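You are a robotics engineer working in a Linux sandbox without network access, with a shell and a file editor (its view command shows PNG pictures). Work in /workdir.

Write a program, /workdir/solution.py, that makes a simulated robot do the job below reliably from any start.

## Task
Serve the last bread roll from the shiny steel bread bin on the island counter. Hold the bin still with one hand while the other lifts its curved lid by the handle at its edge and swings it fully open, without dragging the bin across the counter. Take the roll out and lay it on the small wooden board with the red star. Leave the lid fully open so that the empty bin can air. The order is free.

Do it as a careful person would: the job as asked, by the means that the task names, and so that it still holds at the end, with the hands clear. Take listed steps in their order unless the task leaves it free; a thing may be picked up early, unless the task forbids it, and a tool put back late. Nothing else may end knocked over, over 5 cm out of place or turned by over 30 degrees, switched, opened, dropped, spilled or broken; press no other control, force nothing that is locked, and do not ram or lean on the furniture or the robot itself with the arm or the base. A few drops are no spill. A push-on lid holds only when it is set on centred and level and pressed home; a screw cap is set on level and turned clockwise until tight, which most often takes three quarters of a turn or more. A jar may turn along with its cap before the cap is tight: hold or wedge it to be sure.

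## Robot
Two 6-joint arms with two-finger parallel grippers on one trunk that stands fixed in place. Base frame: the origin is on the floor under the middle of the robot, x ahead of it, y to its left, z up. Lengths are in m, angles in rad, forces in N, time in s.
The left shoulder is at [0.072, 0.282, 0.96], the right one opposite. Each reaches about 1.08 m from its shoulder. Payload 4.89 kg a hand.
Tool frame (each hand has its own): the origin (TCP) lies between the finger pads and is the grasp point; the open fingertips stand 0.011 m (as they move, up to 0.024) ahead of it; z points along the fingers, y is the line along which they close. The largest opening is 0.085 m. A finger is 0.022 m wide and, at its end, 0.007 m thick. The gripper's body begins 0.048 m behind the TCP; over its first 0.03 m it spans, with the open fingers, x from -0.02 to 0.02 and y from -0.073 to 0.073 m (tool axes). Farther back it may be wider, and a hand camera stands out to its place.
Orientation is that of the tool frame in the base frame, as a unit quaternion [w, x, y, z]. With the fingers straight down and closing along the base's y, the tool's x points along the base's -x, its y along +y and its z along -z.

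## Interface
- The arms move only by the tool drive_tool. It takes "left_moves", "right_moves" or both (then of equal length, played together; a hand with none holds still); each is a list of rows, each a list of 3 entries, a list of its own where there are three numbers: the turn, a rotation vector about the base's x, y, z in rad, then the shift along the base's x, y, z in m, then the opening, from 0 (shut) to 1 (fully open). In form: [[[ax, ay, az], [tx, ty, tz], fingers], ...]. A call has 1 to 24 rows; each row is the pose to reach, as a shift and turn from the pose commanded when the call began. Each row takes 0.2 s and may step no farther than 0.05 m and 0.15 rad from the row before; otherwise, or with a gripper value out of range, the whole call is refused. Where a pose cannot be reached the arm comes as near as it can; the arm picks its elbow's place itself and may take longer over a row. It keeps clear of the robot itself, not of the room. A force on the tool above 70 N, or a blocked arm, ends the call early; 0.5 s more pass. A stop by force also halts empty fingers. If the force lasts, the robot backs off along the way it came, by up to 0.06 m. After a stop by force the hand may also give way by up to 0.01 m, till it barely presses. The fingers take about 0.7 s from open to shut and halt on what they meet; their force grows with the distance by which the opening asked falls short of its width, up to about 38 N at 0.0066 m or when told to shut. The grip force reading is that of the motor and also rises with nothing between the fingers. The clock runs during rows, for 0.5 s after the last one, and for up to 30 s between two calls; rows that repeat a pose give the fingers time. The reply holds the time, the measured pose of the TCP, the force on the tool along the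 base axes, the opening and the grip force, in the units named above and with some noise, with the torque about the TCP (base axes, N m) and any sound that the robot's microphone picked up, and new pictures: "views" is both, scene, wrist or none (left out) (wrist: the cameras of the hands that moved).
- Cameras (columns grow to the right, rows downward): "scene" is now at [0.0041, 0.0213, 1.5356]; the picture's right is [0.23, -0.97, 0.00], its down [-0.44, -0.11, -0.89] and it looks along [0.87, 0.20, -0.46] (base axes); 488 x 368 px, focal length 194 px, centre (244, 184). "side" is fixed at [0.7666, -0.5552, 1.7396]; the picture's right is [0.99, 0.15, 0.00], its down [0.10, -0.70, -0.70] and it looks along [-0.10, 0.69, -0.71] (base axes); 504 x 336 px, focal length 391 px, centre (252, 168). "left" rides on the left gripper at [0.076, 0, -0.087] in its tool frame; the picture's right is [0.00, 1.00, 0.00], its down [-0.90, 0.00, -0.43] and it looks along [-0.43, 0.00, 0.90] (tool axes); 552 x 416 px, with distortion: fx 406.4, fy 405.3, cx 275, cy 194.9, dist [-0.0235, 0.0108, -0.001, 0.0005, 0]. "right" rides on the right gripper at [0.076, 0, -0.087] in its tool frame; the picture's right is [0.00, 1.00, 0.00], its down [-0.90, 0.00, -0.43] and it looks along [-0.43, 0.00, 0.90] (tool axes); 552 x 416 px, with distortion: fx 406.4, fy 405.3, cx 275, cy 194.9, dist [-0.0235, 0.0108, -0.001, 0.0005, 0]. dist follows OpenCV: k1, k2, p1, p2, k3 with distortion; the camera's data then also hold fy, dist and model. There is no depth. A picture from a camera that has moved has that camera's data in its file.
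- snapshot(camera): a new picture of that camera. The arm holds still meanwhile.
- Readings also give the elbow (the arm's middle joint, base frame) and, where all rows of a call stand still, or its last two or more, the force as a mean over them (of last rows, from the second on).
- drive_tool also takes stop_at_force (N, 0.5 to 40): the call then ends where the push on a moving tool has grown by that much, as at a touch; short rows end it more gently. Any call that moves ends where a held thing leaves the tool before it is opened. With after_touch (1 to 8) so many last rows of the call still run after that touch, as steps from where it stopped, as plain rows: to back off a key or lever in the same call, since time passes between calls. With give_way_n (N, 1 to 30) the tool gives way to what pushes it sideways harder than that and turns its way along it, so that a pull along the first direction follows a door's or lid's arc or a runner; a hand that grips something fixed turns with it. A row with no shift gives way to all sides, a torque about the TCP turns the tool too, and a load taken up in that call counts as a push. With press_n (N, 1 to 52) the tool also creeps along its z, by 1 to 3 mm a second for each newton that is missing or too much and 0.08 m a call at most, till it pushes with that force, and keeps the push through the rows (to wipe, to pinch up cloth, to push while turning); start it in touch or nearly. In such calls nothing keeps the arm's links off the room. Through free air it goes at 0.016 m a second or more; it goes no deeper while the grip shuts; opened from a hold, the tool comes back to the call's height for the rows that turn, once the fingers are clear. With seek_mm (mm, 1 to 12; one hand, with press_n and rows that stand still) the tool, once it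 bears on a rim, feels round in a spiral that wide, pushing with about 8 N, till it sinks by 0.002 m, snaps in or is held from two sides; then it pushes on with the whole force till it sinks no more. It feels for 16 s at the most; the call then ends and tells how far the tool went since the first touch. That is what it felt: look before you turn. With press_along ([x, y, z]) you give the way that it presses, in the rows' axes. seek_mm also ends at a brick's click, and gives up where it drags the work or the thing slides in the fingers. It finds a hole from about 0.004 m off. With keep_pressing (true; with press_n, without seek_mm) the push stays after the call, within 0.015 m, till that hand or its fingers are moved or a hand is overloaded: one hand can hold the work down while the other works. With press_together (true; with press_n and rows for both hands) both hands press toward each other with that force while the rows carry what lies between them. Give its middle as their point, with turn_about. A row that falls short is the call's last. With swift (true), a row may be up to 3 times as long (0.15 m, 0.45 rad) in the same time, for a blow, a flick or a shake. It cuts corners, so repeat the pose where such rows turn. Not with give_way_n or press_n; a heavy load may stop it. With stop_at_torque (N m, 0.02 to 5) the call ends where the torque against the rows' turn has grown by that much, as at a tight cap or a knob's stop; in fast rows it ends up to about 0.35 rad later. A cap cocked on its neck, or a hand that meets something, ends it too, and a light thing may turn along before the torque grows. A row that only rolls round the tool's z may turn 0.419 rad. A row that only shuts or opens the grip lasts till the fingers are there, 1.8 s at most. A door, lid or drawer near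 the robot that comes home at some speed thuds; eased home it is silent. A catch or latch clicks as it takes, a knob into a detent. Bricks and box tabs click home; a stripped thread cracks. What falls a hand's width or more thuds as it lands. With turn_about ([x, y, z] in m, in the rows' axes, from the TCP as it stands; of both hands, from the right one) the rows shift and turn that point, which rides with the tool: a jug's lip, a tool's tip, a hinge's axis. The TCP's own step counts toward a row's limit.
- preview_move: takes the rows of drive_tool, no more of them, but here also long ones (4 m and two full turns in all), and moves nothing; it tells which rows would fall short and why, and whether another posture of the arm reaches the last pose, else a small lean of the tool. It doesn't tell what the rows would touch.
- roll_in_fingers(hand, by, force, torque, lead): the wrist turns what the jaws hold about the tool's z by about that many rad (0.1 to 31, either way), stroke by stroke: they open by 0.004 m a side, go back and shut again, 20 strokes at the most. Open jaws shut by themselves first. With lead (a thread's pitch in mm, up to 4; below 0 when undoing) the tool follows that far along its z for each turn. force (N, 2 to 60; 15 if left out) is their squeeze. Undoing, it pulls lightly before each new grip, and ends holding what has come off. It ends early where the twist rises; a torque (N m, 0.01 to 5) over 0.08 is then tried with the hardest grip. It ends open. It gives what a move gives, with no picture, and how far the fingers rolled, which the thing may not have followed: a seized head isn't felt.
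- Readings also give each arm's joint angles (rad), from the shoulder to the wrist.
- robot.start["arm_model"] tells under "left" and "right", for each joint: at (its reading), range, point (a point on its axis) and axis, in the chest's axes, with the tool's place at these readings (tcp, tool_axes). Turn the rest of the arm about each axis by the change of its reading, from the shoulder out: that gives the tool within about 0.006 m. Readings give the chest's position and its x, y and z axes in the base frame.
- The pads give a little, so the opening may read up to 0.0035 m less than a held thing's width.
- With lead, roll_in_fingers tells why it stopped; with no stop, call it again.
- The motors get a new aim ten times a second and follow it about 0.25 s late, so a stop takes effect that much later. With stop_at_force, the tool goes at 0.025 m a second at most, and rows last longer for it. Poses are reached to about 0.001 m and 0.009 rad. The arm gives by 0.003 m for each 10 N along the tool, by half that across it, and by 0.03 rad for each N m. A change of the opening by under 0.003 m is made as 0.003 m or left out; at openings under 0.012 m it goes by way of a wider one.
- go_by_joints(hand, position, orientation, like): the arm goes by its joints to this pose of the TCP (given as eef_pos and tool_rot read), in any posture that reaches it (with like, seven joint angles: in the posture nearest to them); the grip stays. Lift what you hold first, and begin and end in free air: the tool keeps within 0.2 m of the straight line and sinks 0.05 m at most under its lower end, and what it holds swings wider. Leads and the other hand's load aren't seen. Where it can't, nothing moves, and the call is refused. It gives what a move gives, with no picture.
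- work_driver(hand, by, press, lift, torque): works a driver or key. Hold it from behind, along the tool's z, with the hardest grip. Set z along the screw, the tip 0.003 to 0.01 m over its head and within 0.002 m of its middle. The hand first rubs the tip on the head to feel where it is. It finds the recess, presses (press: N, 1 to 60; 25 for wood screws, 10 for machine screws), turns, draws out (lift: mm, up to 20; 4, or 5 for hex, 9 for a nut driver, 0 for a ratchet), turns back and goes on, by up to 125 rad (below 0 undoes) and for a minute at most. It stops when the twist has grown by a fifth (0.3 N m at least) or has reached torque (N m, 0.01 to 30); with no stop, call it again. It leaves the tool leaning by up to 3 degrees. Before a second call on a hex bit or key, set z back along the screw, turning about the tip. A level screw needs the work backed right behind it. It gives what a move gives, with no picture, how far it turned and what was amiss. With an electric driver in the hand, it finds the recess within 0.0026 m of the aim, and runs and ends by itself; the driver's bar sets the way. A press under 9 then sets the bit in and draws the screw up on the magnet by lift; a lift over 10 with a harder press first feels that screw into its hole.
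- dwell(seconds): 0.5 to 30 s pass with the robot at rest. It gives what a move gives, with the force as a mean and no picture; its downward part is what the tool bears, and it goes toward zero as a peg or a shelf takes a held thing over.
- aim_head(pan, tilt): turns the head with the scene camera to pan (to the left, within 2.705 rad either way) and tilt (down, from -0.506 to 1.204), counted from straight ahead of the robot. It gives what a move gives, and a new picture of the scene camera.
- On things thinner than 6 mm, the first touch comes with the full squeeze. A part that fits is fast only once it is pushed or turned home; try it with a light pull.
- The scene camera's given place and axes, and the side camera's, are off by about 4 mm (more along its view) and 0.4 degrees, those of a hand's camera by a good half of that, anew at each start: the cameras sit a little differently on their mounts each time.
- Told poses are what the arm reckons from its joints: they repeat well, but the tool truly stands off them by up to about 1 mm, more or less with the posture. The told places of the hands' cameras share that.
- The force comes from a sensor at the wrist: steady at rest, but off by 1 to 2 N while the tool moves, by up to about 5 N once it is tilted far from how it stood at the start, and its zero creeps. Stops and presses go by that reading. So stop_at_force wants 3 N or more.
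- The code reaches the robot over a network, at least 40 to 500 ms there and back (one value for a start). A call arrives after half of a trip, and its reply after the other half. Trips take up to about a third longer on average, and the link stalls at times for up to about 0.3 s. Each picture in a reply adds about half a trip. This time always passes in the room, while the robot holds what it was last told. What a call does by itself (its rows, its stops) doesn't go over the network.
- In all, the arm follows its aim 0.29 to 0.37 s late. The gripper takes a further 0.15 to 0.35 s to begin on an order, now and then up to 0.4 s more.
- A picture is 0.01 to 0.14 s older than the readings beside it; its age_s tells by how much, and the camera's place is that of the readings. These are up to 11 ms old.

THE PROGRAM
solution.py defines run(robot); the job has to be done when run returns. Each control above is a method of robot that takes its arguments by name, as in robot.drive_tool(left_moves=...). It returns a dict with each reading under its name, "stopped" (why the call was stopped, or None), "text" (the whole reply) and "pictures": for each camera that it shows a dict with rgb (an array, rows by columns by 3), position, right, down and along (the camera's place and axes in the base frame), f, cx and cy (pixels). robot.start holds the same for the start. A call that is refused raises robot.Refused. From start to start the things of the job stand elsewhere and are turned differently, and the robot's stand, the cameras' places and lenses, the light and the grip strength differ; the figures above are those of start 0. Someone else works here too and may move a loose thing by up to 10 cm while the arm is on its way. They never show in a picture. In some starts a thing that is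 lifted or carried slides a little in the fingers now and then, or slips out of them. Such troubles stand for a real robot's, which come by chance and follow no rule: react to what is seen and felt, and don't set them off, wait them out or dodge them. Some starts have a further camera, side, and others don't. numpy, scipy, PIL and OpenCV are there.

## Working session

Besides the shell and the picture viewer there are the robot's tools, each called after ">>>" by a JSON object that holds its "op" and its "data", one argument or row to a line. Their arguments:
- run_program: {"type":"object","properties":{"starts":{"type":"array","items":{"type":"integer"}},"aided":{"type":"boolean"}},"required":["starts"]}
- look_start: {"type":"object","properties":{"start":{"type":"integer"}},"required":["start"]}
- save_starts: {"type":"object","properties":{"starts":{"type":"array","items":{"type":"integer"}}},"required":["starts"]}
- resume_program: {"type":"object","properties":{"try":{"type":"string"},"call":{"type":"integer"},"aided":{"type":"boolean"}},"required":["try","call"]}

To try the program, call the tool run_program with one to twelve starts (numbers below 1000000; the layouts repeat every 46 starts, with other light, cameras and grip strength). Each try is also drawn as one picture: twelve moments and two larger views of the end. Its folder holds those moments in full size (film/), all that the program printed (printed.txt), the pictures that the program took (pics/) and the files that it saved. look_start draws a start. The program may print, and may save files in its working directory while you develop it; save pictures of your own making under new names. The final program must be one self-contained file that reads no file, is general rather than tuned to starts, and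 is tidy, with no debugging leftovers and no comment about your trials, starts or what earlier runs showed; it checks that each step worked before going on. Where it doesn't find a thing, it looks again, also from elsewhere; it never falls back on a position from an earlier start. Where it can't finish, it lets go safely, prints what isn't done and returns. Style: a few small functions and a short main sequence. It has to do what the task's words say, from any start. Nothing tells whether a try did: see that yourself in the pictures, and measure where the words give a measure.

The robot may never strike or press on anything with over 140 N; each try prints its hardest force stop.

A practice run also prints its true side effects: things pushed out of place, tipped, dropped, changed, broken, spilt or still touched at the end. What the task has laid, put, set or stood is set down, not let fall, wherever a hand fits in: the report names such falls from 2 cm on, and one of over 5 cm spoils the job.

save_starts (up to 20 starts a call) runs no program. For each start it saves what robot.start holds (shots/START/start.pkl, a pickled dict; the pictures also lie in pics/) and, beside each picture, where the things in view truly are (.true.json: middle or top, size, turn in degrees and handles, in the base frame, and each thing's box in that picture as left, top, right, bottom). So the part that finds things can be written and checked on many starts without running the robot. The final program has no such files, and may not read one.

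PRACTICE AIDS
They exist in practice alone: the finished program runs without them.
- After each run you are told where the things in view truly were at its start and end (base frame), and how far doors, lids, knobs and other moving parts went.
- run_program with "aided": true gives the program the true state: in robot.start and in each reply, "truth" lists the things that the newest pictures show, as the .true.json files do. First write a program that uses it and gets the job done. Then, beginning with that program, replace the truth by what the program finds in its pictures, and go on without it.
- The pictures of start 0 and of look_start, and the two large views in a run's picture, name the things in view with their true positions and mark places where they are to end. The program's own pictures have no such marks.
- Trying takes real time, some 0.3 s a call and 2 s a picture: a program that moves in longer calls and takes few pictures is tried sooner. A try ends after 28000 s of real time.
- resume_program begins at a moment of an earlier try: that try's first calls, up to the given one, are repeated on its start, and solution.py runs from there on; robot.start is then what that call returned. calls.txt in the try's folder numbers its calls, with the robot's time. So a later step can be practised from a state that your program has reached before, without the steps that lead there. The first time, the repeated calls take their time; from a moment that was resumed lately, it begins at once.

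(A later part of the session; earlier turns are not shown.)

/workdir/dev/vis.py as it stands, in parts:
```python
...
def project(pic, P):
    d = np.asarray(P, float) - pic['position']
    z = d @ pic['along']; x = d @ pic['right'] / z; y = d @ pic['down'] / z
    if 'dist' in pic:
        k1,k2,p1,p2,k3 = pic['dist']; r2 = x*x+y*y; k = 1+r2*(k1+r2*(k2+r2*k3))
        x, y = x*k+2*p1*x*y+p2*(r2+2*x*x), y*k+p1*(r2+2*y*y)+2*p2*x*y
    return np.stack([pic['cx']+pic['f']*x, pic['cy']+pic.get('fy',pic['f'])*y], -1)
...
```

>>> {"op": "run_program", "data": {
  "starts": [0],
  "aided": true
}}

```text
start 0: the program ran to its end; ended at 49 s after 48 calls; force stops 0; side effects: none; picture: runs/004_start0/film.png
truly, at the start (base frame, m): bread bin middle [0.91, 0.2, 1.029], turned -90.0 degrees; bread bin lid middle [0.835, 0.2, 1.06], turned to -0.0 degrees (shut 0.0, open 82.0); breakfast board middle [0.894, -0.078, 0.956], turned 99.0 degrees
truly, at the end (base frame, m): bread bin middle [0.914, 0.199, 1.029], turned -91.0 degrees; bread bin lid middle [0.983, 0.198, 1.065], turned to 82.0 degrees (shut 0.0, open 82.0); bread roll middle [0.893, 0.271, 0.981]; breakfast board middle [0.894, -0.078, 0.956], turned 99.0 degrees; apple middle [0.863, -0.289, 0.988], turned 140.0 degrees; tin cupboard top drawer middle [0.757, 0.124, 0.811], slid to 0.0 (shut 0.0, open 0.225); apple middle [0.793, -0.33, 0.988], turned 90.0 degrees; fruit bowl middle [0.84, -0.33, 0.993], turned 90.0 degrees; apple middle [0.864, -0.37, 0.988], turned -170.0 degrees
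truly, parts that move: bread bin lid turns from 0 (shut) to 82 (open) degrees: -0 at the start, -0 to 82 on the way, 82 at the end; tin cupboard top drawer slides from 0 (shut) to 225 (open) mm: 0 at the start, 0 to 0 on the way, 0 at the end
0.1993 1.1367] err [-0.002  -0.0007  0.0011] None [-9.8, 1.5, -0.5] [0.117, 0.682, 0.0, 0.915, 2.196, 1.632, -1.484]
97 tang -9.666017614382383 rad -1.6905926411911054 right [1.6, 1.4, 13.1] [0.8978, 0.0283, 1.1258] 0.0081 [(None, [0.914, 0.199, 1.029], -91.0), (82.0, [0.983, 0.198, 1.065], None)]
move left [0.918  0.1992 1.1372] err None None [0.4, 1.0, -2.1] [0.117, 0.681, 0.0, 0.915, 2.194, 1.632, -1.492]
move left [0.8883 0.1996 1.1816] err [ 0.0042  0.0002 -0.0051] None [0.6, -0.1, -2.0] [0.122, 0.595, 0.0, 0.946, 2.143, 1.637, -1.459]
move right [0.8982 0.0293 1.1567] err [ 0.0004  0.001  -0.0091] None [-1.0, 3.0, 1.0] [0.281, 0.766, 0.0, 0.935, 2.634, 1.297, -1.489]
move right [ 0.7481 -0.1216  1.2259] err [0.0003 0.0001 0.0001] None [-0.6, 2.8, 1.5] [0.093, 0.227, 0.0, 1.573, 2.697, 1.147, -1.607]
move left [0.7112 0.1998 1.2802] err [-0.0002 -0.0002  0.0009] None [0.4, 0.2, -0.9] [0.138, 0.407, 0.0, 0.778, 1.377, 1.595, 0.141]
move left [0.732  0.2005 1.1212] err [ 0.0001  0.0005 -0.0002] None [1.3, -0.5, -2.7] [0.155, 0.244, 0.0, 1.604, 2.442, 1.656, 0.127]
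[{'name': 'bread bin', 'centre': [0.914, 0.199, 1.029], 'size': [0.32, 0.258, 0.159], 'yaw': -91.0, 'tilt': 0, 'foot_top_z': [0.95, 1.109]}, {'name': 'bread bin lid', 'centre': [0.983, 0.198, 1.065], 'handles': [[0.927, 0.199, 1.125]], 'moves': 'turns', 'axis': [0.01, 1.0, 0.0], 'pivot': [0.914, 0.199, 0.98], 'now': 82.0, 'shut_open': [0.0, 82.0]}, {'name': 'bread roll', 'centre': [0.893, 0.271, 0.981], 'corners': [[0.872, 0.235, 0.98], [0.915, 0.24, 0.978], [0.923, 0.297, 0.98], [0.875, 0.307, 0.978]], 'top_z': 1.005}, {'name': 'breakfast board', 'centre': [0.894, -0.078, 0.956], 'size': [0.11, 0.18, 0.012], 'yaw': 99.0, 'tilt': 0, 'foot_top_z': [0.95, 0.962]}, {'name': 'apple', 'centre': [0.863, -0.289, 0.988], 'size': [0.071, 0.071, 0.062], 'yaw': 140.0, 'tilt': 0, 'foot_top_z': [0.957, 1.019]}, {'name': 'tin cupboard top drawer', 'centre': [0.757, 0.124, 0.811], 'handles': [[0.662, 0.124, 0.896]], 'moves': 'slides', 'axis': [-1.0, 0.0, 0.0], 'now': 0.0, 'shut_open': [0.0, 0.225]}, {'name': 'apple', 'centre': [0.793, -0.33, 0.988], 'size': [0.071, 0.071, 0.062], 'yaw': 90.0, 'tilt': 0, 'foot_top_z': [0.957, 1.019]}, {'name': 'fruit bowl', 'centre': [0.84, -0.33, 0.993], 'size': [0.292, 0.292, 0.087], 'yaw': 90.0, 'tilt': 0, 'foot_top_z': [0.95, 1.037]}, {'name': 'apple', 'centre': [0.864, -0.37, 0.988], 'size': [0.071, 0.071, 0.062], 'yaw': -170.0, 'tilt': 0, 'foot_top_z': [0.957, 1.019]}]
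```

```bash
cd /workdir; grep -E "^[0-9]+ tang|touch|left_gripper_w|left_finger|right_contact|left_contact|press|push" runs/004_start0/printed.txt | sed -E 's/([0-9]\.[0-9]{3})[0-9]{3,}/\1/g' | cut -c1-220; head -12 runs/004_start0/printed.txt | cut -c1-200; ls runs/004_start0/*.pkl | wc -l; python3 -c "
import cv2,glob,numpy as np,pickle
fs=sorted(glob.glob('runs/004_start0/*.pkl'))
def im(k):
    r=pickle.load(open(fs[k],'rb')); c,p=list(r['pictures'].items())[0]; a=p['rgb'][...,::-1]
    if c=='side': a=a[60:260,190:455]
    return cv2.resize(a,(662,500),interpolation=cv2.INTER_CUBIC)
ims=[im(k) for k in (1,2,4,5,10,-4,-3,-2,-1)]
ims[-1]=ims[-1][::-1,::-1];ims[-2]=ims[-2][::-1,::-1]
cv2.imwrite('dev/v.png',np.vstack([np.hstack(ims[k:k+3]) for k in (0,3,6)]))
"
```

```text
touch dz [ 0.000  0.000 -0.001]
left_contact_force: [-0.3, 0.5, 0.2]
left_gripper_width: 0.0853
left_finger_force: 0.1
right_contact_force: [2.6, 4.4, 16.0]
right_still pressing with: 15
left_contact_force: [2.9, -0.1, -3.5]
left_gripper_width: 0.0075
left_finger_force: 37.9
right_contact_force: [2.3, 3.7, 14.7]
right_still pressing with: 15
21 tang -5.422 rad -2.616 right [2.1, 3.7, 14.7] [0.8979, 0.0295, 1.1261] 0.0075 [(None, [0.91, 0.2, 1.029], -90.0), (7.7, [0.846, 0.2, 1.069], None)]
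29 tang -4.821 rad -4.502 right [2.0, 3.5, 14.5] [0.8979, 0.0295, 1.1261] 0.0081 [(None, [0.91, 0.2, 1.029], -90.0), (15.9, [0.86, 0.2, 1.078], None)]
37 tang -3.644 rad -6.628 right [1.4, 3.9, 14.5] [0.8979, 0.0295, 1.1261] 0.0075 [(None, [0.91, 0.2, 1.029], -90.0), (24.3, [0.874, 0.2, 1.084], None)]
45 tang -3.464 rad -7.566 right [1.7, 4.1, 14.6] [0.8979, 0.0295, 1.1261] 0.0075 [(None, [0.91, 0.2, 1.029], -90.0), (32.1, [0.889, 0.2, 1.088], None)]
53 tang -2.880 rad -8.973 right [1.7, 3.8, 14.7] [0.8979, 0.0295, 1.1261] 0.0075 [(None, [0.91, 0.2, 1.029], -90.0), (40.0, [0.904, 0.2, 1.09], None)]
61 tang -2.350 rad -10.016 right [1.5, 3.8, 14.7] [0.8979, 0.0295, 1.1261] 0.0081 [(None, [0.91, 0.2, 1.029], -90.0), (48.1, [0.919, 0.2, 1.089], None)]
69 tang -1.400 rad -10.066 right [1.1, 3.5, 14.7] [0.8979, 0.0295, 1.1261] 0.0081 [(None, [0.91, 0.2, 1.029], -90.0), (56.2, [0.935, 0.2, 1.087], None)]
77 tang -0.974 rad -6.445 right [1.9, 3.8, 14.6] [0.8979, 0.0295, 1.1261] 0.0081 [(None, [0.91, 0.2, 1.029], -90.0), (64.2, [0.949, 0.2, 1.082], None)]
85 tang -1.241 rad -5.010 right [2.0, 3.9, 14.6] [0.8979, 0.0295, 1.1261] 0.0081 [(None, [0.91, 0.2, 1.029], -90.0), (72.1, [0.963, 0.2, 1.076], None)]
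91 tang 0.040 rad -2.299 right [1.9, 3.9, 14.6] [0.8979, 0.0295, 1.1261] 0.0081 [(None, [0.91, 0.2, 1.029], -90.0), (78.5, [0.973, 0.2, 1.07], None)]
93 tang -0.268 rad -2.517 right [2.5, 3.7, 14.7] [0.8979, 0.0295, 1.1261] 0.0081 [(None, [0.91, 0.2, 1.029], -90.0), (80.6, [0.977, 0.2, 1.067], None)]
95 tang -5.928 rad -2.225 right [2.8, 4.0, 14.3] [0.8979, 0.0295, 1.1261] 0.0081 [(None, [0.91, 0.2, 1.029], -90.0), (82.0, [0.979, 0.2, 1.065], None)]
97 tang -9.666 rad -1.690 right [1.6, 1.4, 13.1] [0.8978, 0.0283, 1.1258] 0.0081 [(None, [0.914, 0.199, 1.029], -91.0), (82.0, [0.983, 0.198, 1.065], None)]
move right [0.8981 0.029  1.208 ] err [-0.0001 -0.0004 -0.0003] None [-1.2, 2.6, 2.1] [0.283, 0.754, 0.0, 0.824, 2.508, 1.307, -1.484]
move right [0.8984 0.0298 1.1433] err [0.0002 0.0004 0.    ] None [-1.0, 3.4, 2.6] [0.281, 0.771, 0.0, 0.96, 2.667, 1.297, -1.487]
move right [0.8983 0.0297 1.1263] err [0.0001 0.0003 0.013 ] stopped in row 1 (right hand): the force on the tool changed by as much as was asked; the commanded pose now lies on the row's line, as far
touch dz [ 0.00013615  0.00034288 -0.00197783]
t: 9.6
left_eef_pos: [0.4598, 0.3197, 1.2683]
left_tool_rot: [-0.001, 0.0, 1.0, 0.0]
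left_contact_force: [-0.3, 0.5, 0.2]
left_mean force: [-0.72, 0.45, 0.27]
left_moment: [-0.08, -0.04, 0.0]
left_gripper_width: 0.0853
left_finger_force: 0.1
22
```

View /workdir/dev/v.png

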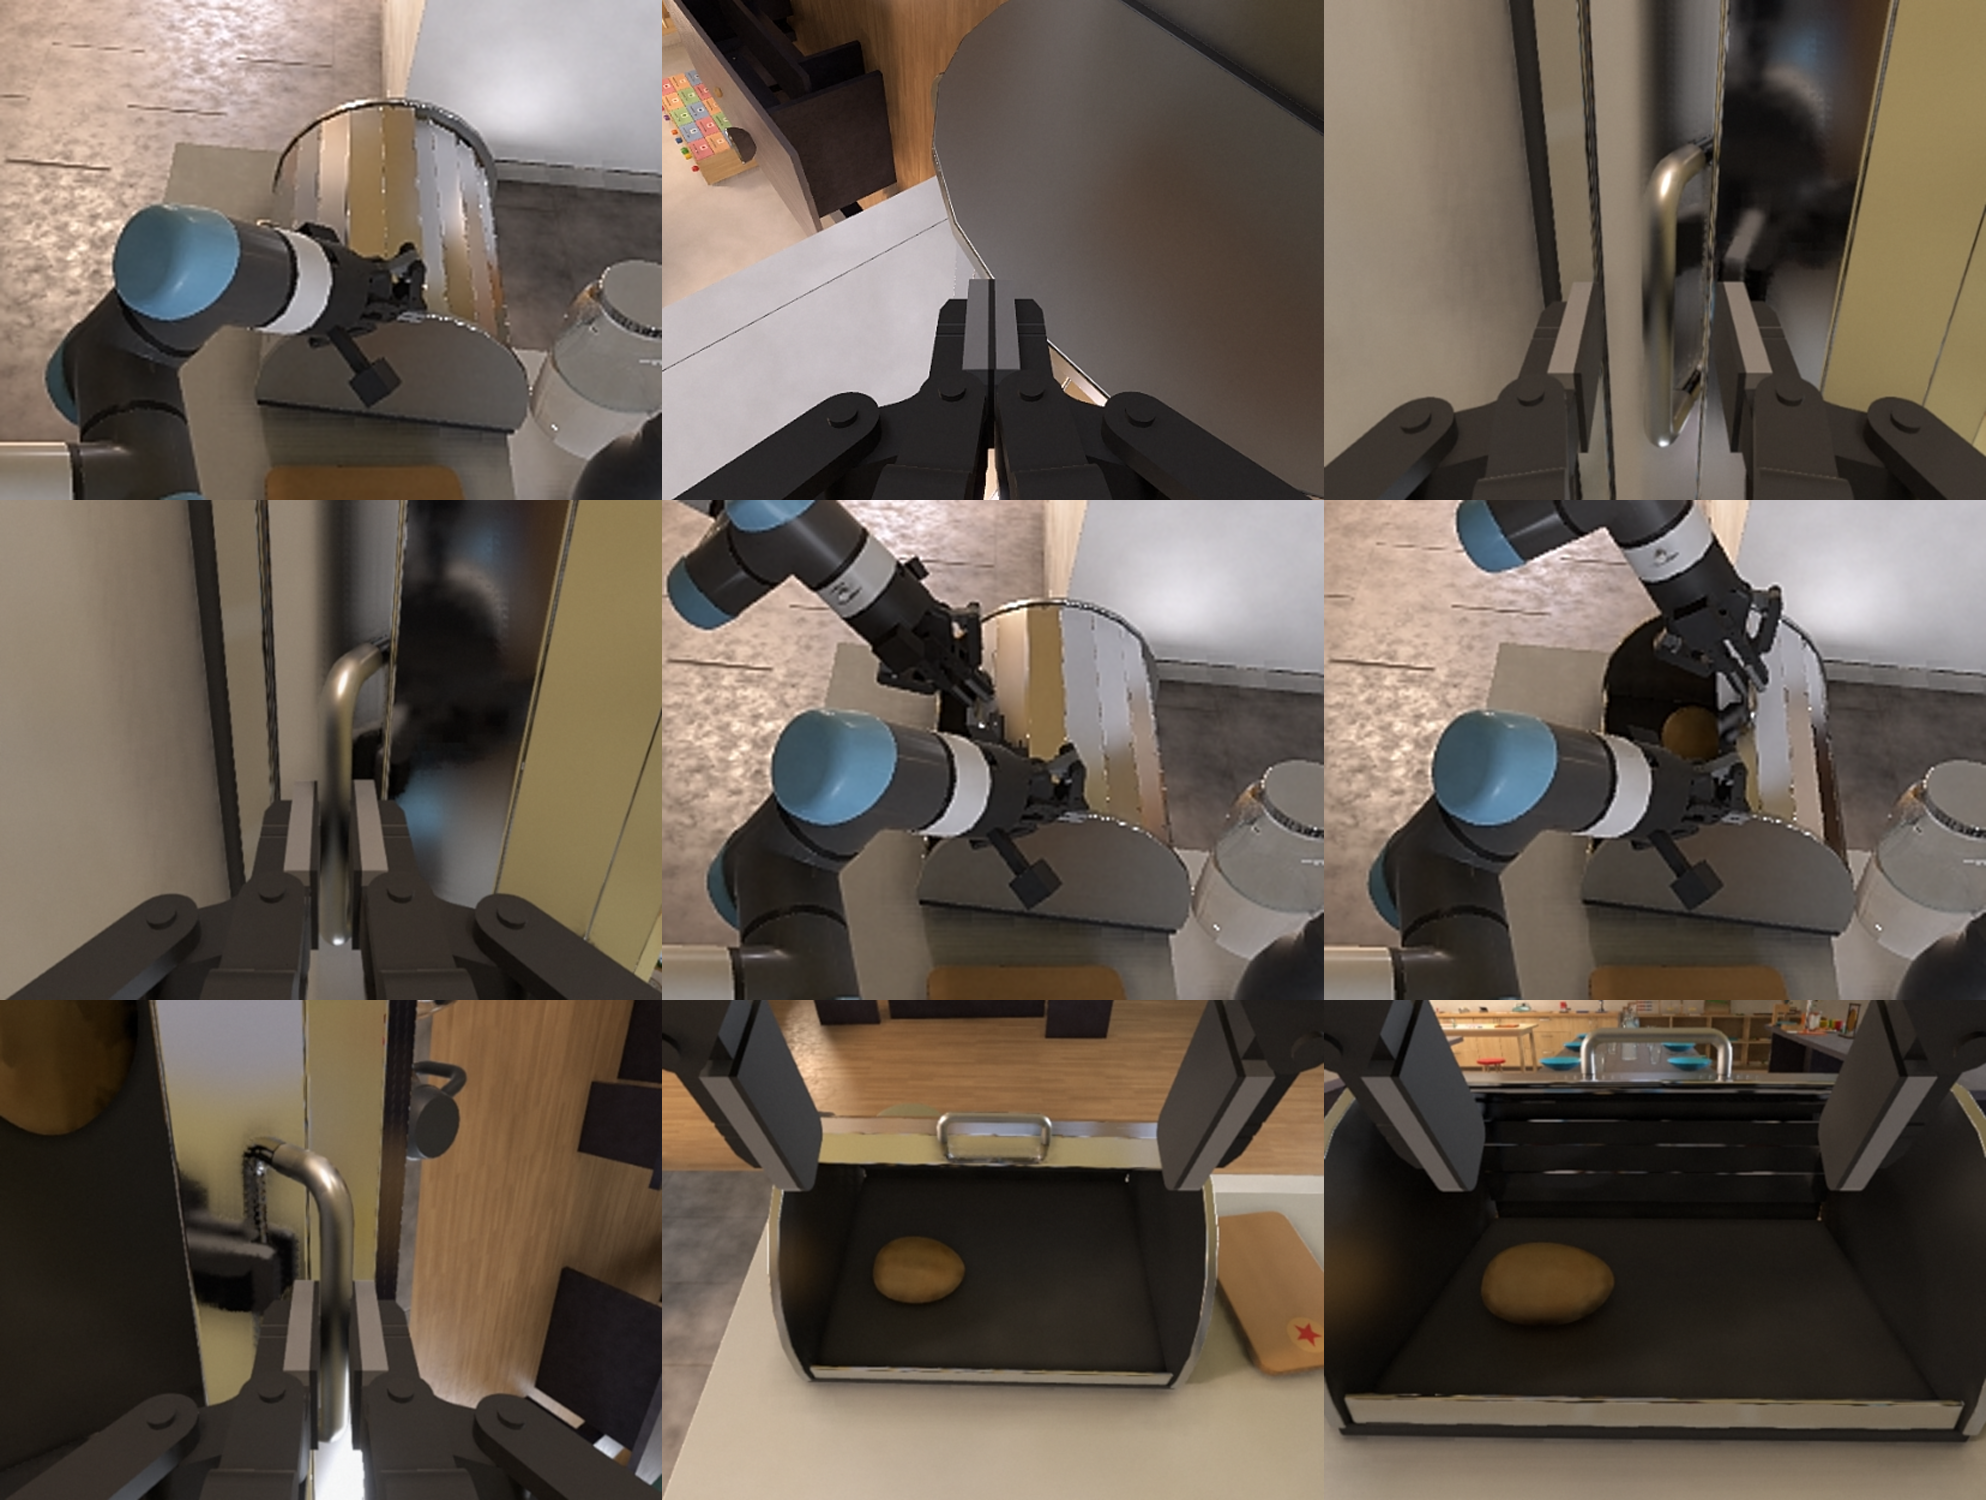

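```bash
cd /workdir; cat > dev/p1_geom.py <<'E'
from collections import namedtuple
from itertools import product

import cv2
import numpy as np
from scipy.ndimage import map_coordinates
from scipy.optimize import minimize
from scipy.spatial.transform import Rotation

rad = np.radians
UP = np.array([0.0, 0.0, 1.0])
SIDE = {"left": 1.0, "right": -1.0}
OTHER = {"left": "right", "right": "left"}

# The robot: link lengths, and joint ranges less a margin that also keeps off the singular postures.
UPPER_ARM, FOREARM, WRIST_OFFSET, WRIST, HAND, JAW = 0.425, 0.392, 0.134, 0.1, 0.242, 0.085
Q_MIN = np.array([-1.5, -1.2, 0.22, -0.9, 0.3, -2.98])
Q_MAX = np.array([1.5, 1.7, 2.6, 4.5, 2.8, 2.98])
CAMERA_AT, CAMERA_TILT = np.array([0.076, 0.0, -0.087]), np.arcsin(0.43)

# The things: heights in the base frame, radii about the lid's hinge, angles up from the bin's front.
COUNTER_Z, BIN_FLOOR_Z, BOARD_Z, HINGE_Z = 0.95, 0.957, 0.962, 0.98
BIN_HALF, WALL_R, LID_R, BAR_R = 0.16, 0.128, 0.125, 0.146
BAR_SHUT, LID_TRAVEL = rad(13.2), rad(82)
ROLL_HALF = np.array([0.043, 0.034, 0.024])
BOARD_HALF = np.array([0.09, 0.055])


# ---------------------------------------------------------------- geometry

def dot(a, b):
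    return np.sum(a * b, -1)


def norm(v):
    return np.linalg.norm(v, axis=-1)


def unit(v):
    return v / (norm(v)[..., None] + 1e-12)


def mix(a, b, angle):
    """The direction that lies by `angle` from a toward b."""
    angle = np.asarray(angle)[..., None]
    return a * np.cos(angle) + b * np.sin(angle)


def heading(angle):
    return mix(np.array([1.0, 0, 0]), np.array([0, 1.0, 0]), angle)


def frame(z, x):
    """Tool axes (as columns) with this z and, as nearly as may be, this x."""
    z, x = np.broadcast_arrays(unit(z), x)
    x = unit(x - dot(x, z)[..., None] * z)
    return np.stack([x, np.cross(z, x), z], -1)


def grid(*values):
    """Every combination of the values, one flat array for each."""
    return [g.ravel() for g in np.meshgrid(*values, indexing="ij")]


class Bin:
    """The bread bin at (x, y), its front facing the direction `facing`."""

    def __init__(self, x, y, facing):
        self.pose = np.array([x, y, facing])
        self.hinge = np.array([x, y, HINGE_Z])
        self.front = heading(facing)
        self.axis = np.cross(UP, self.front)

    def at(self, angle, radius, along=0.0):
        return (self.hinge + np.asarray(radius)[..., None] * mix(self.front, UP, angle)
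                + np.asarray(along)[..., None] * self.axis)

    def distance(self, points, lid):
        """Distance of points from the bin and the counter; lid is "shut", "moving" or "open"."""
        d = points - self.hinge
        a, f, h = np.abs(d @ self.axis), d @ self.front, d[..., 2]
        r = np.hypot(f, np.maximum(h, 0))
        beyond = a - BIN_HALF
        parts = [points[..., 2] - COUNTER_Z, slab(r - WALL_R, np.abs(beyond + 0.004) - 0.004)]
        if lid == "open":
            edge = np.hypot(f - 0.122 * np.cos(LID_TRAVEL), h - 0.122 * np.sin(LID_TRAVEL)) - 0.004
            back = np.where(np.arctan2(np.maximum(h, 0), f) > LID_TRAVEL, np.abs(r - 0.119) - 0.007, edge)
            sill = slab(np.abs(f - 0.124) - 0.004, h)
            floor = slab(np.abs(f) - WALL_R, points[..., 2] - BIN_FLOOR_Z)
            parts.append(slab(np.minimum(np.minimum(back, sill), floor), beyond))
        else:
            parts.append(slab(r - LID_R, beyond))
        if lid != "moving":
            angle = BAR_SHUT + (LID_TRAVEL if lid == "open" else 0)
            bar = np.hypot(f - 0.138 * np.cos(angle), h - 0.138 * np.sin(angle))
            parts.append(slab(bar - 0.013, a - 0.043))
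        return np.min(parts, 0)


def slab(a, b):
    """Signed distance from the overlap of two bodies at right angles."""
    return np.hypot(np.maximum(a, 0), np.maximum(b, 0)) + np.minimum(np.maximum(a, b), 0)


# ---------------------------------------------------------------- the arms' model

def shoulder(hand):
    return np.array([0.06, 0.42 * SIDE[hand], 0.96])


def joints_for(hand, p, R):
    """The six joint angles (elbow up) that put the tool at p, R."""
    s, x, z = SIDE[hand], R[..., 0], R[..., 2]
    c = p - HAND * z - shoulder(hand)
    pan = np.arctan2(c[..., 1], c[..., 0]) + s * np.arcsin(np.minimum(WRIST_OFFSET / norm(c[..., :2]), 1))
    out, side = heading(pan), heading(pan + np.pi / 2)
    w = unit(np.cross(z, side))
    u, h = dot(c - WRIST * w, out), (c - WRIST * w)[..., 2]
    q3 = np.arccos(np.clip((u * u + h * h - UPPER_ARM ** 2 - FOREARM ** 2) / (2 * UPPER_ARM * FOREARM), -1, 1))
    q2 = np.arctan2(u, h) - np.arctan2(FOREARM * np.sin(q3), UPPER_ARM + FOREARM * np.cos(q3))
    q4 = (q2 + q3 + np.pi / 2 - np.arctan2(dot(w, out), w[..., 2]) + 1.3) % (2 * np.pi) - 1.3
    q5 = np.arccos(np.clip(-s * dot(z, side), -1, 1))
    q6 = np.arctan2(s * dot(np.cross(w, x), z), -dot(w, x))
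    return np.stack([-s * pan, q2, q3, q4, q5, q6], -1)


def links(hand, q):
    """For joint angles q: the tool's p and R, the elbow, the forearm's end, the inward and the wrist's direction."""
    s, (q1, q2, q3, q4, q5, q6) = SIDE[hand], np.moveaxis(q, -1, 0)
    out, inward = heading(-s * q1), heading(-s * (q1 + np.pi / 2))
    elbow = shoulder(hand) + UPPER_ARM * mix(UP, out, q2)
    end = elbow + FOREARM * mix(UP, out, q2 + q3)
    w = mix(UP, out, q2 + q3 - q4 + np.pi / 2)
    z = mix(inward, s * np.cross(inward, w), -q5)
    R = frame(z, mix(-w, s * np.cross(z, w), q6))
    return end + WRIST_OFFSET * inward + WRIST * w + HAND * z, R, elbow, end, inward, w


def fingertip(width):
    """How far the fingertips stand ahead of the TCP at this opening."""
    return np.sqrt(0.0575 ** 2 - (width / 2 - 0.0057) ** 2) - 0.0333


def hand_balls(width):
    """The hand as balls (x, y, z, radius) in the tool frame; the first twelve are the finger pads."""
    g, tip = width / 2, fingertip(width)
    knuckle = np.array([0.061 - 0.006 * (1 - width / JAW), -0.064 - 0.022 * width / JAW])
    joint = np.array([g + 0.024, tip - 0.051])
    finger = [(0.007, g + 0.0035, tip - back, 0.004) for back in (0.004, 0.013, 0.022)]
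    finger += [(0.005, g + 0.008, tip - 0.031, 0.008), (0.009, g + 0.008, tip - 0.047, 0.011),
               (0.007, *joint, 0.009), (0.005, *(joint + knuckle) / 2, 0.011), (0.005, *knuckle, 0.012)]
    balls = [(x * i, y * j, z, r) for x, y, z, r in finger for i in (1, -1) for j in (1, -1)]
    balls += [(0, 0.022, -0.085, 0.026), (0, -0.022, -0.085, 0.026), (0.05, 0, -0.11, 0.016), (0.083, 0, -0.102, 0.027)]
    return np.array(balls + [(0, 0, -z, r) for z, r in [(0.115, 0.042), (0.15, 0.043), (0.19, 0.045), (0.23, 0.048), (0.265, 0.05)]])


def arm_balls(hand, q, width):
    """Centres and radii of the balls that make up a hand and its arm."""
    p, R, elbow, end, inward, w = links(hand, q)
    local = hand_balls(width)
    wrist, upper = end + WRIST_OFFSET * inward, elbow + 0.138 * inward
    balls = [(wrist + t * w, 0.048) for t in (-0.02, 0.02, 0.06)]
    balls += [(end + t * inward, 0.048) for t in (-0.015, 0.03, 0.08)]
    balls += [(end + t * (elbow - end), 0.046 + 0.02 * t) for t in (0.15, 0.3, 0.45, 0.6, 0.8, 1)]
    balls += [(upper + t * (shoulder(hand) - elbow), 0.07) for t in (0, 0.25, 0.5)]
    centres = np.concatenate([p[..., None, :] + local[:, :3] @ np.swapaxes(R, -1, -2),
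                              np.stack([c for c, _ in balls], -2)], -2)
    return centres, np.concatenate([local[:, 3], [r for _, r in balls]])


def joint_room(q):
    """How far the nearest joint is from the end of its range; below 0 where the pose is out of reach."""
    return np.minimum(q - Q_MIN, Q_MAX - q).min(-1)


def arm_gap(first, second):
    """Least distance between two arms given as balls."""
    (a, ra), (b, rb) = first, second
    squares = dot(a, a)[..., :, None] + dot(b, b)[..., None, :] - 2 * a @ np.swapaxes(b, -1, -2)
    return (np.sqrt(np.maximum(squares, 0)) - ra[:, None] - rb).min((-1, -2))
E
cat > dev/m2.py <<'E'
import sys; sys.path.insert(0,'dev')
from p1_geom import *; from vis import *
import glob,re
rng=np.random.default_rng(0); q=rng.uniform(Q_MIN,Q_MAX,(1000,6))
for h in SIDE:
    p,R=links(h,q)[:2]; e=np.abs(joints_for(h,p,R)-q).max(-1); print(h,(e<1e-5).mean())
print(fingertip(0),fingertip(0.085))
fs=sorted(glob.glob('runs/004_start0/*.pkl'))
from base import quat2R
pic=pickle.load(open(fs[10],'rb'))['pictures']['side']
qs={'right':np.array([0.281, 0.771,  0.99, 2.70, 1.297, -1.487])}
a,t=np.radians([35,55]); z=np.array([np.cos(a)*np.sin(t),np.sin(a)*np.sin(t),-np.cos(t)]); x=unit(np.cross(z,UP)); R=frame(z,unit(x-0.35*UP))
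qs['right']=joints_for('right',np.array([0.8979, 0.0295, 1.1261]),R)
th,e=np.radians([53,35+40/82*20]); z=np.array([np.cos(e),0,-np.sin(e)]); R=frame(z,np.array([0,1.,0])); qs['left']=joints_for('left',np.array([0.91-0.146*np.cos(th),0.2,0.98+0.146*np.sin(th)])-0.013*z,R)
sc=3; im=cv2.resize(pic['rgb'][...,::-1],None,fx=sc,fy=sc,interpolation=cv2.INTER_CUBIC)
for h in SIDE:
    C,r=arm_balls(h,qs[h],0.005)
    for c,rr in zip(C,r):
        uv=(project(pic,c)+.5)*sc; d=(c-pic['position'])@pic['along']
        cv2.circle(im,tuple(int(v) for v in uv),int(rr/d*pic['f']*sc),(0,255,0),1)
cv2.imwrite('dev/v.png',im)
E
python3 dev/m2.py
```

```text
left 0.823
right 0.823
0.023916780755299398 0.010881557238286654
```

View /workdir/dev/v.png

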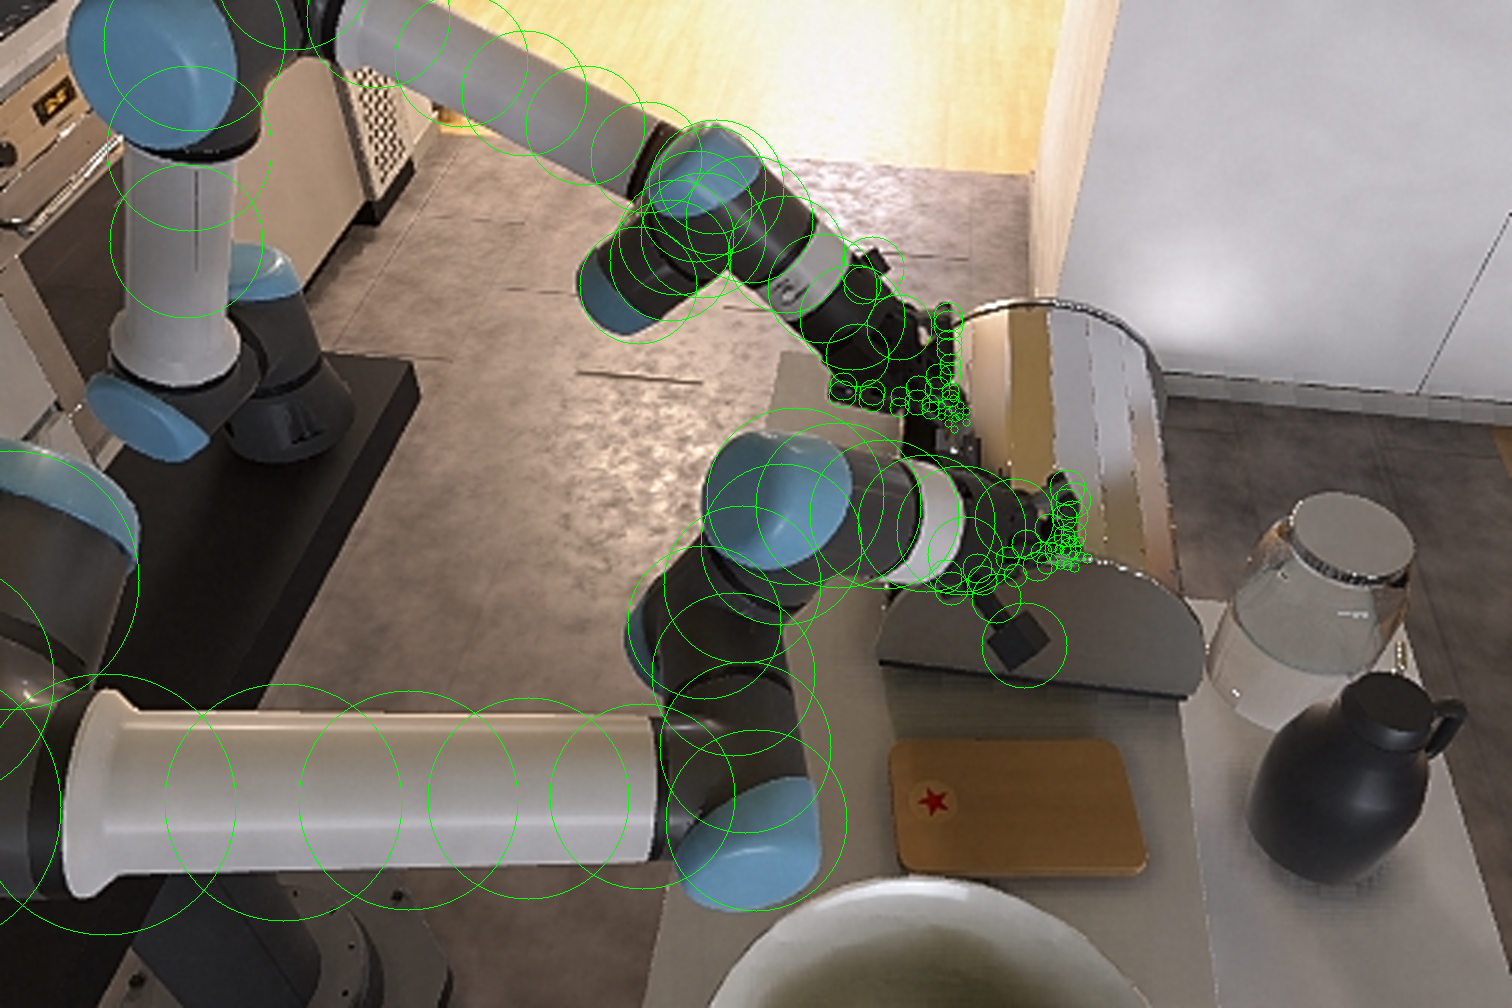

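```bash
cd /workdir; cat > dev/truth.py <<'E'
import pickle, json, glob, os, numpy as np
def layouts():
    out={}
    for i in sorted(int(d) for d in os.listdir('/workdir/shots')):
        th={}
        for f in glob.glob(f'/workdir/shots/{i}/pics/*.true.json'):
            for t in json.load(open(f))['things']: th[t['name']]=t
        b=th['bread bin']; l=th['bread bin lid']; o=th['breakfast board']
        ax=l['axis']
        facing=np.arctan2(ax[1],ax[0])+np.pi/2
        h=np.array(l['handles'][0])-l['pivot']; f2=np.arctan2(h[1],h[0])%(2*np.pi)
        out[i]=dict(bin=(b['centre'][0],b['centre'][1],np.radians(b['yaw']-90)%(2*np.pi)),f2=f2,board=(o['centre'][0],o['centre'][1],np.radians(o['yaw']+90)),things=th)
    return out
E
cat > dev/p2_plan.py <<'E'
from p1_geom import *
PADS = 12
def strain(margin, wanted):
    """A cost that grows as a margin shrinks below what is wanted, and is prohibitive below 0."""
    return np.maximum(1 - margin / wanted, 0) ** 2 + 100 * (margin < 0)

def pose_cost(hand, p, R, width, bin_, lid, pads_may=0.0):
    q = joints_for(hand, p, R)
    centres, radii = arm_balls(hand, q, width)
    gaps = bin_.distance(centres, lid) - radii
    return strain(joint_room(q), 0.35) + strain(gaps[..., PADS:].min(-1) - 0.003, 0.012), gaps[..., :PADS].min(-1), q

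def hold_poses(bin_):
    end, angle, turn, rise, lean, camera = grid([1, -1], rad([75, 90]), rad([-45, -22, 0, 22, 45]), rad([18, 28]), rad(np.arange(-72, 73, 12)), [1, -1])
    normal, tangent = mix(bin_.front, UP, angle), mix(UP, -bin_.front, angle)
    edge = mix(mix(-end[:, None] * bin_.axis, tangent, turn), normal, rise)
    square = frame(edge, -normal)
    R = frame(mix(square[..., 0], square[..., 1], lean), edge * camera[:, None])
    contact = unit(np.cross(edge, tangent)); contact *= np.sign(contact[:, 2:])
    p = bin_.at(angle, WALL_R, end * (BIN_HALF - 0.002)) - fingertip(0) * R[..., 2] + 0.007 * np.sign(dot(R[..., 1], contact))[:, None] * R[..., 1]
    return p, R, 3 * (1 - contact[:, 2]) + 0.2 * turn ** 2 + 0.15 * (camera > 0), np.degrees(np.c_[rad(end), angle, turn, rise, lean, rad(camera)])

def swing_poses(bin_, skew, first, last, camera, share):
    share = np.asarray(share); skew, first, last, camera = (np.asarray(v)[..., None] for v in (skew, first, last, camera))
    angle = BAR_SHUT + share * LID_TRAVEL
    slope = angle + first + (last - first) * share
    z = -mix(mix(bin_.front, UP, slope), bin_.axis, skew)
    R = frame(z, camera[..., None] * bin_.axis)
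    return bin_.at(angle, BAR_R) - (fingertip(0.01) - 0.011) * z, R

def plan_opening(bin_, verbose=False):
    hp, hR, hcost, hinfo = hold_poses(bin_)
    ways = grid(rad(np.arange(-50, 51, 10)), rad([-10, 0, 15, 30, 45, 55]), rad([-60, -50, -40, -30, -15, 0]), [1, -1])
    sp, sR = swing_poses(bin_, *ways, np.linspace(0, 1, 5))
    out = []
    for holder in SIDE:
        opener = OTHER[holder]
        c, pads, hq = pose_cost(holder, hp, hR, 0, bin_, "moving")
        hc = hcost + c + strain(pads + 0.003, 0.002)
        c, pads, sq = pose_cost(opener, sp, sR, 0.022, bin_, "moving")
        sc = (c + strain(pads + 0.001, 0.005)).max(-1) + 0.8 * ways[0] ** 2 + 0.5 * ways[1] ** 2 + 0.3 * ways[2] ** 2 + 100 * (np.abs(np.diff(sq, axis=-2)).max((-1, -2)) > 1.2)
        H, S = np.argsort(hc)[:60], np.argsort(sc)[:60]
        hb, sb = arm_balls(holder, hq[H], 0), arm_balls(opener, sq[S], 0.01)
        gap = np.array([arm_gap((b, hb[1]), sb).min(-1) for b in hb[0]])
        total = hc[H][:, None] + sc[S] + 2 * strain(gap - 0.01, 0.05)
        i, j = np.unravel_index(total.argmin(), total.shape)
        if verbose: print('   hold', holder, 'total %.2f' % total[i, j], 'h %.2f' % hc[H[i]], hinfo[H[i]].round(), 'room %.2f' % joint_room(hq[H[i]]), '| s %.2f' % sc[S[j]], np.degrees([w[S[j]] for w in ways[:3]]).round(), ways[3][S[j]], 'room %.2f' % joint_room(sq[S[j]]).min(), 'gap %.3f' % gap[i, j])
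        out.append((total[i, j], holder, hp[H[i]], hR[H[i]], [w[S[j]] for w in ways]))
    return min(out, key=lambda o: o[0])
if __name__ == '__main__':
    from truth import layouts; import time
    for i, L in layouts().items():
        print(i, np.round(L['bin'][:2], 3), round(np.degrees(L['bin'][2])))
        t = time.time(); plan_opening(Bin(*L['bin']), True)
    print(time.time() - t)
E
cd dev; python3 p2_plan.py | grep -v "total [0-9][0-9][0-9]"
```

```text
0 [0.91 0.2 ] 180
   hold left total 2.74 h 0.15 [-1. 90.  0. 18. 24. -1.] room 0.71 | s 2.60 [ 30.  15. -60.] -1 room 0.09 gap 0.124
   hold right total 0.26 h 0.15 [  1.  90.   0.  18. -36.  -1.] room 0.45 | s 0.12 [  0.  15. -30.] -1 room 0.45 gap 0.113
1 [0.858 0.253] 258
   hold left total 2.35 h 0.15 [-1. 90.  0. 18. 24. -1.] room 0.83 | s 2.20 [-20.  15. -60.] 1 room 0.05 gap 0.071
2 [0.895 0.178] 180
   hold left total 1.71 h 0.15 [-1. 90.  0. 18. 24. -1.] room 0.78 | s 1.56 [ 20.  15. -60.] 1 room 0.25 gap 0.136
   hold right total 0.26 h 0.15 [  1.  90.   0.  18. -36.  -1.] room 0.60 | s 0.12 [  0.  15. -30.] -1 room 0.50 gap 0.113
3 [0.874 0.211] 171
   hold left total 1.89 h 0.15 [-1. 90.  0. 18. 24. -1.] room 0.69 | s 1.74 [ 30.  15. -50.] 1 room 0.12 gap 0.136
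   hold right total 0.26 h 0.15 [  1.  90.   0.  18. -36.  -1.] room 0.68 | s 0.12 [  0.  15. -30.] -1 room 0.53 gap 0.113
4 [0.812 0.205] 123
   hold left total 2.85 h 0.29 [-1. 75. 22. 18. 36. -1.] room 0.37 | s 2.56 [ 50.  45. -30.] -1 room 0.10 gap 0.058
   hold right total 0.22 h 0.15 [ 1. 90.  0. 18. 36. -1.] room 0.59 | s 0.07 [10. 15.  0.] -1 room 0.31 gap 0.098
5 [0.823 0.164] 241
   hold left total 0.64 h 0.15 [-1. 90.  0. 18.  0. -1.] room 1.08 | s 0.50 [  0.  15. -50.] -1 room 0.42 gap 0.061
   hold right total 0.59 h 0.31 [  1.  75.  22.  18. -36.  -1.] room 0.30 | s 0.28 [-30.  15.   0.] -1 room 0.30 gap 0.085
6 [0.96 0.15] 180
   hold right total 0.42 h 0.17 [  1.  90.   0.  18. -48.  -1.] room 0.55 | s 0.26 [  0.  15. -40.] -1 room 0.32 gap 0.107
7 [0.91 0.15] 180
   hold left total 1.65 h 0.15 [-1. 90.  0. 18. 36. -1.] room 0.94 | s 1.50 [ 30.  15. -50.] -1 room 0.20 gap 0.111
   hold right total 0.27 h 0.15 [  1.  90.   0.  18. -36.  -1.] room 0.59 | s 0.12 [  0.  15. -30.] -1 room 0.34 gap 0.113
8 [0.908 0.232] 161
   hold right total 0.26 h 0.15 [  1.  90.   0.  18. -36.  -1.] room 0.49 | s 0.12 [  0.  15. -30.] -1 room 0.53 gap 0.102
9 [0.874 0.222] 161
   hold left total 1.74 h 0.15 [-1. 90.  0. 18. 36. -1.] room 0.70 | s 1.59 [ 50.  30. -30.] -1 room 0.10 gap 0.135
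   hold right total 0.26 h 0.15 [  1.  90.   0.  18. -24.  -1.] room 0.51 | s 0.12 [  0.  15. -30.] -1 room 0.51 gap 0.115
10 [0.901 0.169] 256
   hold left total 1.70 h 0.15 [ -1.  90.   0.  18. -36.  -1.] room 0.58 | s 1.55 [-30.  15. -50.] 1 room 0.18 gap 0.081
11 [0.824 0.273] 188
   hold left total 1.78 h 0.15 [-1. 90.  0. 18. 36. -1.] room 0.91 | s 1.63 [ 20.  15. -60.] 1 room 0.22 gap 0.136
   hold right total 0.20 h 0.15 [  1.  90.   0.  18. -36.  -1.] room 0.55 | s 0.05 [  0.  15. -15.] -1 room 0.44 gap 0.111
12 [0.827 0.204] 104
   hold right total 0.31 h 0.15 [ 1. 90.  0. 18. 36. -1.] room 0.71 | s 0.16 [  0.  30. -15.] 1 room 0.32 gap 0.068
13 [0.839 0.198] 259
   hold left total 1.07 h 0.15 [ -1.  90.   0.  18. -24.  -1.] room 0.78 | s 0.93 [-30.  15. -40.] 1 room 0.26 gap 0.063
14 [0.796 0.241] 127
   hold left total 2.38 h 0.29 [-1. 75. 22. 18. 24. -1.] room 0.51 | s 2.05 [ 50.  30. -30.] -1 room 0.17 gap 0.053
   hold right total 0.22 h 0.15 [ 1. 90.  0. 18. 36. -1.] room 0.59 | s 0.07 [10. 15.  0.] -1 room 0.31 gap 0.098
15 [0.825 0.3  ] 148
   hold left total 2.35 h 0.15 [-1. 90.  0. 18. 36. -1.] room 0.60 | s 2.20 [ 50.  30. -40.] -1 room 0.09 gap 0.100
   hold right total 0.20 h 0.15 [  1.  90.   0.  18. -24.  -1.] room 0.42 | s 0.05 [  0.  15. -15.] -1 room 0.42 gap 0.073
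16 [0.86 0.15] 180
   hold left total 0.89 h 0.15 [-1. 90.  0. 18. 12. -1.] room 0.62 | s 0.74 [ 10.  15. -50.] 1 room 0.28 gap 0.137
   hold right total 0.26 h 0.15 [  1.  90.   0.  18. -36.  -1.] room 0.82 | s 0.12 [  0.  15. -30.] -1 room 0.63 gap 0.113
17 [0.824 0.176] 120
   hold left total 2.79 h 0.27 [-1. 90. 22. 18. 48. -1.] room 0.51 | s 2.52 [40. 55.  0.] 1 room 0.21 gap 0.076
   hold right total 0.24 h 0.15 [ 1. 90.  0. 18. 12. -1.] room 0.77 | s 0.09 [ 10.  15. -15.] -1 room 0.31 gap 0.076
18 [0.849 0.204] 108
   hold right total 0.37 h 0.15 [ 1. 90.  0. 18. 36. -1.] room 0.67 | s 0.22 [  0.  30. -30.] 1 room 0.45 gap 0.072
19 [0.893 0.192] 123
   hold right total 0.30 h 0.15 [ 1. 90.  0. 18. 24. -1.] room 0.40 | s 0.15 [ 20.  15. -15.] -1 room 0.44 gap 0.076
20 [0.848 0.247] 160
   hold left total 1.44 h 0.15 [-1. 90.  0. 18. 24. -1.] room 0.54 | s 1.29 [ 50.  30. -30.] -1 room 0.19 gap 0.135
   hold right total 0.20 h 0.15 [  1.  90.   0.  18. -24.  -1.] room 0.55 | s 0.05 [  0.  15. -15.] -1 room 0.40 gap 0.105
21 [0.842 0.204] 210
   hold left total 0.98 h 0.15 [-1. 90.  0. 18.  0. -1.] room 0.96 | s 0.83 [  0.  15. -50.] 1 room 0.15 gap 0.130
   hold right total 0.24 h 0.17 [  1.  90.   0.  18. -48.  -1.] room 0.53 | s 0.08 [-10.  15. -15.] -1 room 0.55 gap 0.130
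22 [0.816 0.149] 157
   hold left total 0.62 h 0.15 [-1. 90.  0. 18. 24. -1.] room 0.67 | s 0.47 [ 30.  15. -15.] -1 room 0.19 gap 0.116
   hold right total 0.20 h 0.15 [  1.  90.   0.  18. -36.  -1.] room 0.94 | s 0.05 [  0.  15. -15.] -1 room 0.41 gap 0.106
23 [0.96 0.15] 180
   hold right total 0.42 h 0.17 [  1.  90.   0.  18. -48.  -1.] room 0.55 | s 0.26 [  0.  15. -40.] -1 room 0.32 gap 0.107
24 [0.811 0.149] 157
   hold left total 0.53 h 0.15 [-1. 90.  0. 18. 36. -1.] room 0.71 | s 0.38 [ 30.  15. -15.] -1 room 0.24 gap 0.101
   hold right total 0.20 h 0.15 [ 1. 90.  0. 18.  0. -1.] room 0.68 | s 0.05 [  0.  15. -15.] -1 room 0.40 gap 0.117
25 [0.86  0.173] 113
   hold right total 0.28 h 0.15 [ 1. 90.  0. 18. 36. -1.] room 0.62 | s 0.14 [20. 15.  0.] -1 room 0.32 gap 0.065
26 [0.833 0.221] 102
   hold right total 0.32 h 0.15 [ 1. 90.  0. 18. 36. -1.] room 0.74 | s 0.17 [  0.  15. -15.] 1 room 0.23 gap 0.068
27 [0.938 0.196] 102
   hold right total 0.58 h 0.17 [ 1. 90.  0. 18. 48. -1.] room 0.48 | s 0.42 [ 10.  15. -40.] 1 room 0.19 gap 0.064
28 [0.832 0.23 ] 229
   hold left total 1.08 h 0.15 [-1. 90.  0. 18.  0. -1.] room 1.03 | s 0.94 [  0.  15. -60.] -1 room 0.38 gap 0.060
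   hold right total 0.37 h 0.26 [  1.  75.   0.  18. -48.  -1.] room 0.44 | s 0.10 [-10.  15.   0.] -1 room 0.28 gap 0.116
29 [0.853 0.22 ] 127
   hold left total 2.54 h 0.29 [-1. 75. 22. 18. 36. -1.] room 0.39 | s 2.24 [ 50.  45. -15.] -1 room 0.04 gap 0.068
   hold right total 0.23 h 0.15 [ 1. 90.  0. 18. 12. -1.] room 0.48 | s 0.08 [ 10.  15. -15.] -1 room 0.37 gap 0.083
30 [0.853 0.215] 209
   hold left total 1.11 h 0.15 [ -1.  90.   0.  18. -24.  -1.] room 0.35 | s 0.96 [  0.  15. -60.] 1 room 0.30 gap 0.132
   hold right total 0.24 h 0.17 [  1.  90.   0.  18. -48.  -1.] room 0.45 | s 0.08 [-10.  15. -15.] 1 room 0.50 gap 0.063
31 [0.909 0.149] 111
   hold right total 0.34 h 0.15 [ 1. 90.  0. 18. 24. -1.] room 0.58 | s 0.19 [ 20.  15. -15.] -1 room 0.28 gap 0.065
32 [0.911 0.193] 168
   hold left total 2.64 h 0.15 [-1. 90.  0. 18. 24. -1.] room 0.40 | s 2.49 [ 40.  30. -50.] -1 room 0.07 gap 0.135
   hold right total 0.26 h 0.15 [  1.  90.   0.  18. -36.  -1.] room 0.58 | s 0.12 [  0.  15. -30.] -1 room 0.45 gap 0.113
33 [0.84  0.222] 174
   hold left total 1.34 h 0.15 [-1. 90.  0. 18. 24. -1.] room 0.85 | s 1.19 [ 50.  30. -30.] -1 room 0.24 gap 0.135
   hold right total 0.20 h 0.15 [  1.  90.   0.  18. -36.  -1.] room 0.77 | s 0.05 [  0.  15. -15.] -1 room 0.42 gap 0.111
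0.7555379867553711
```

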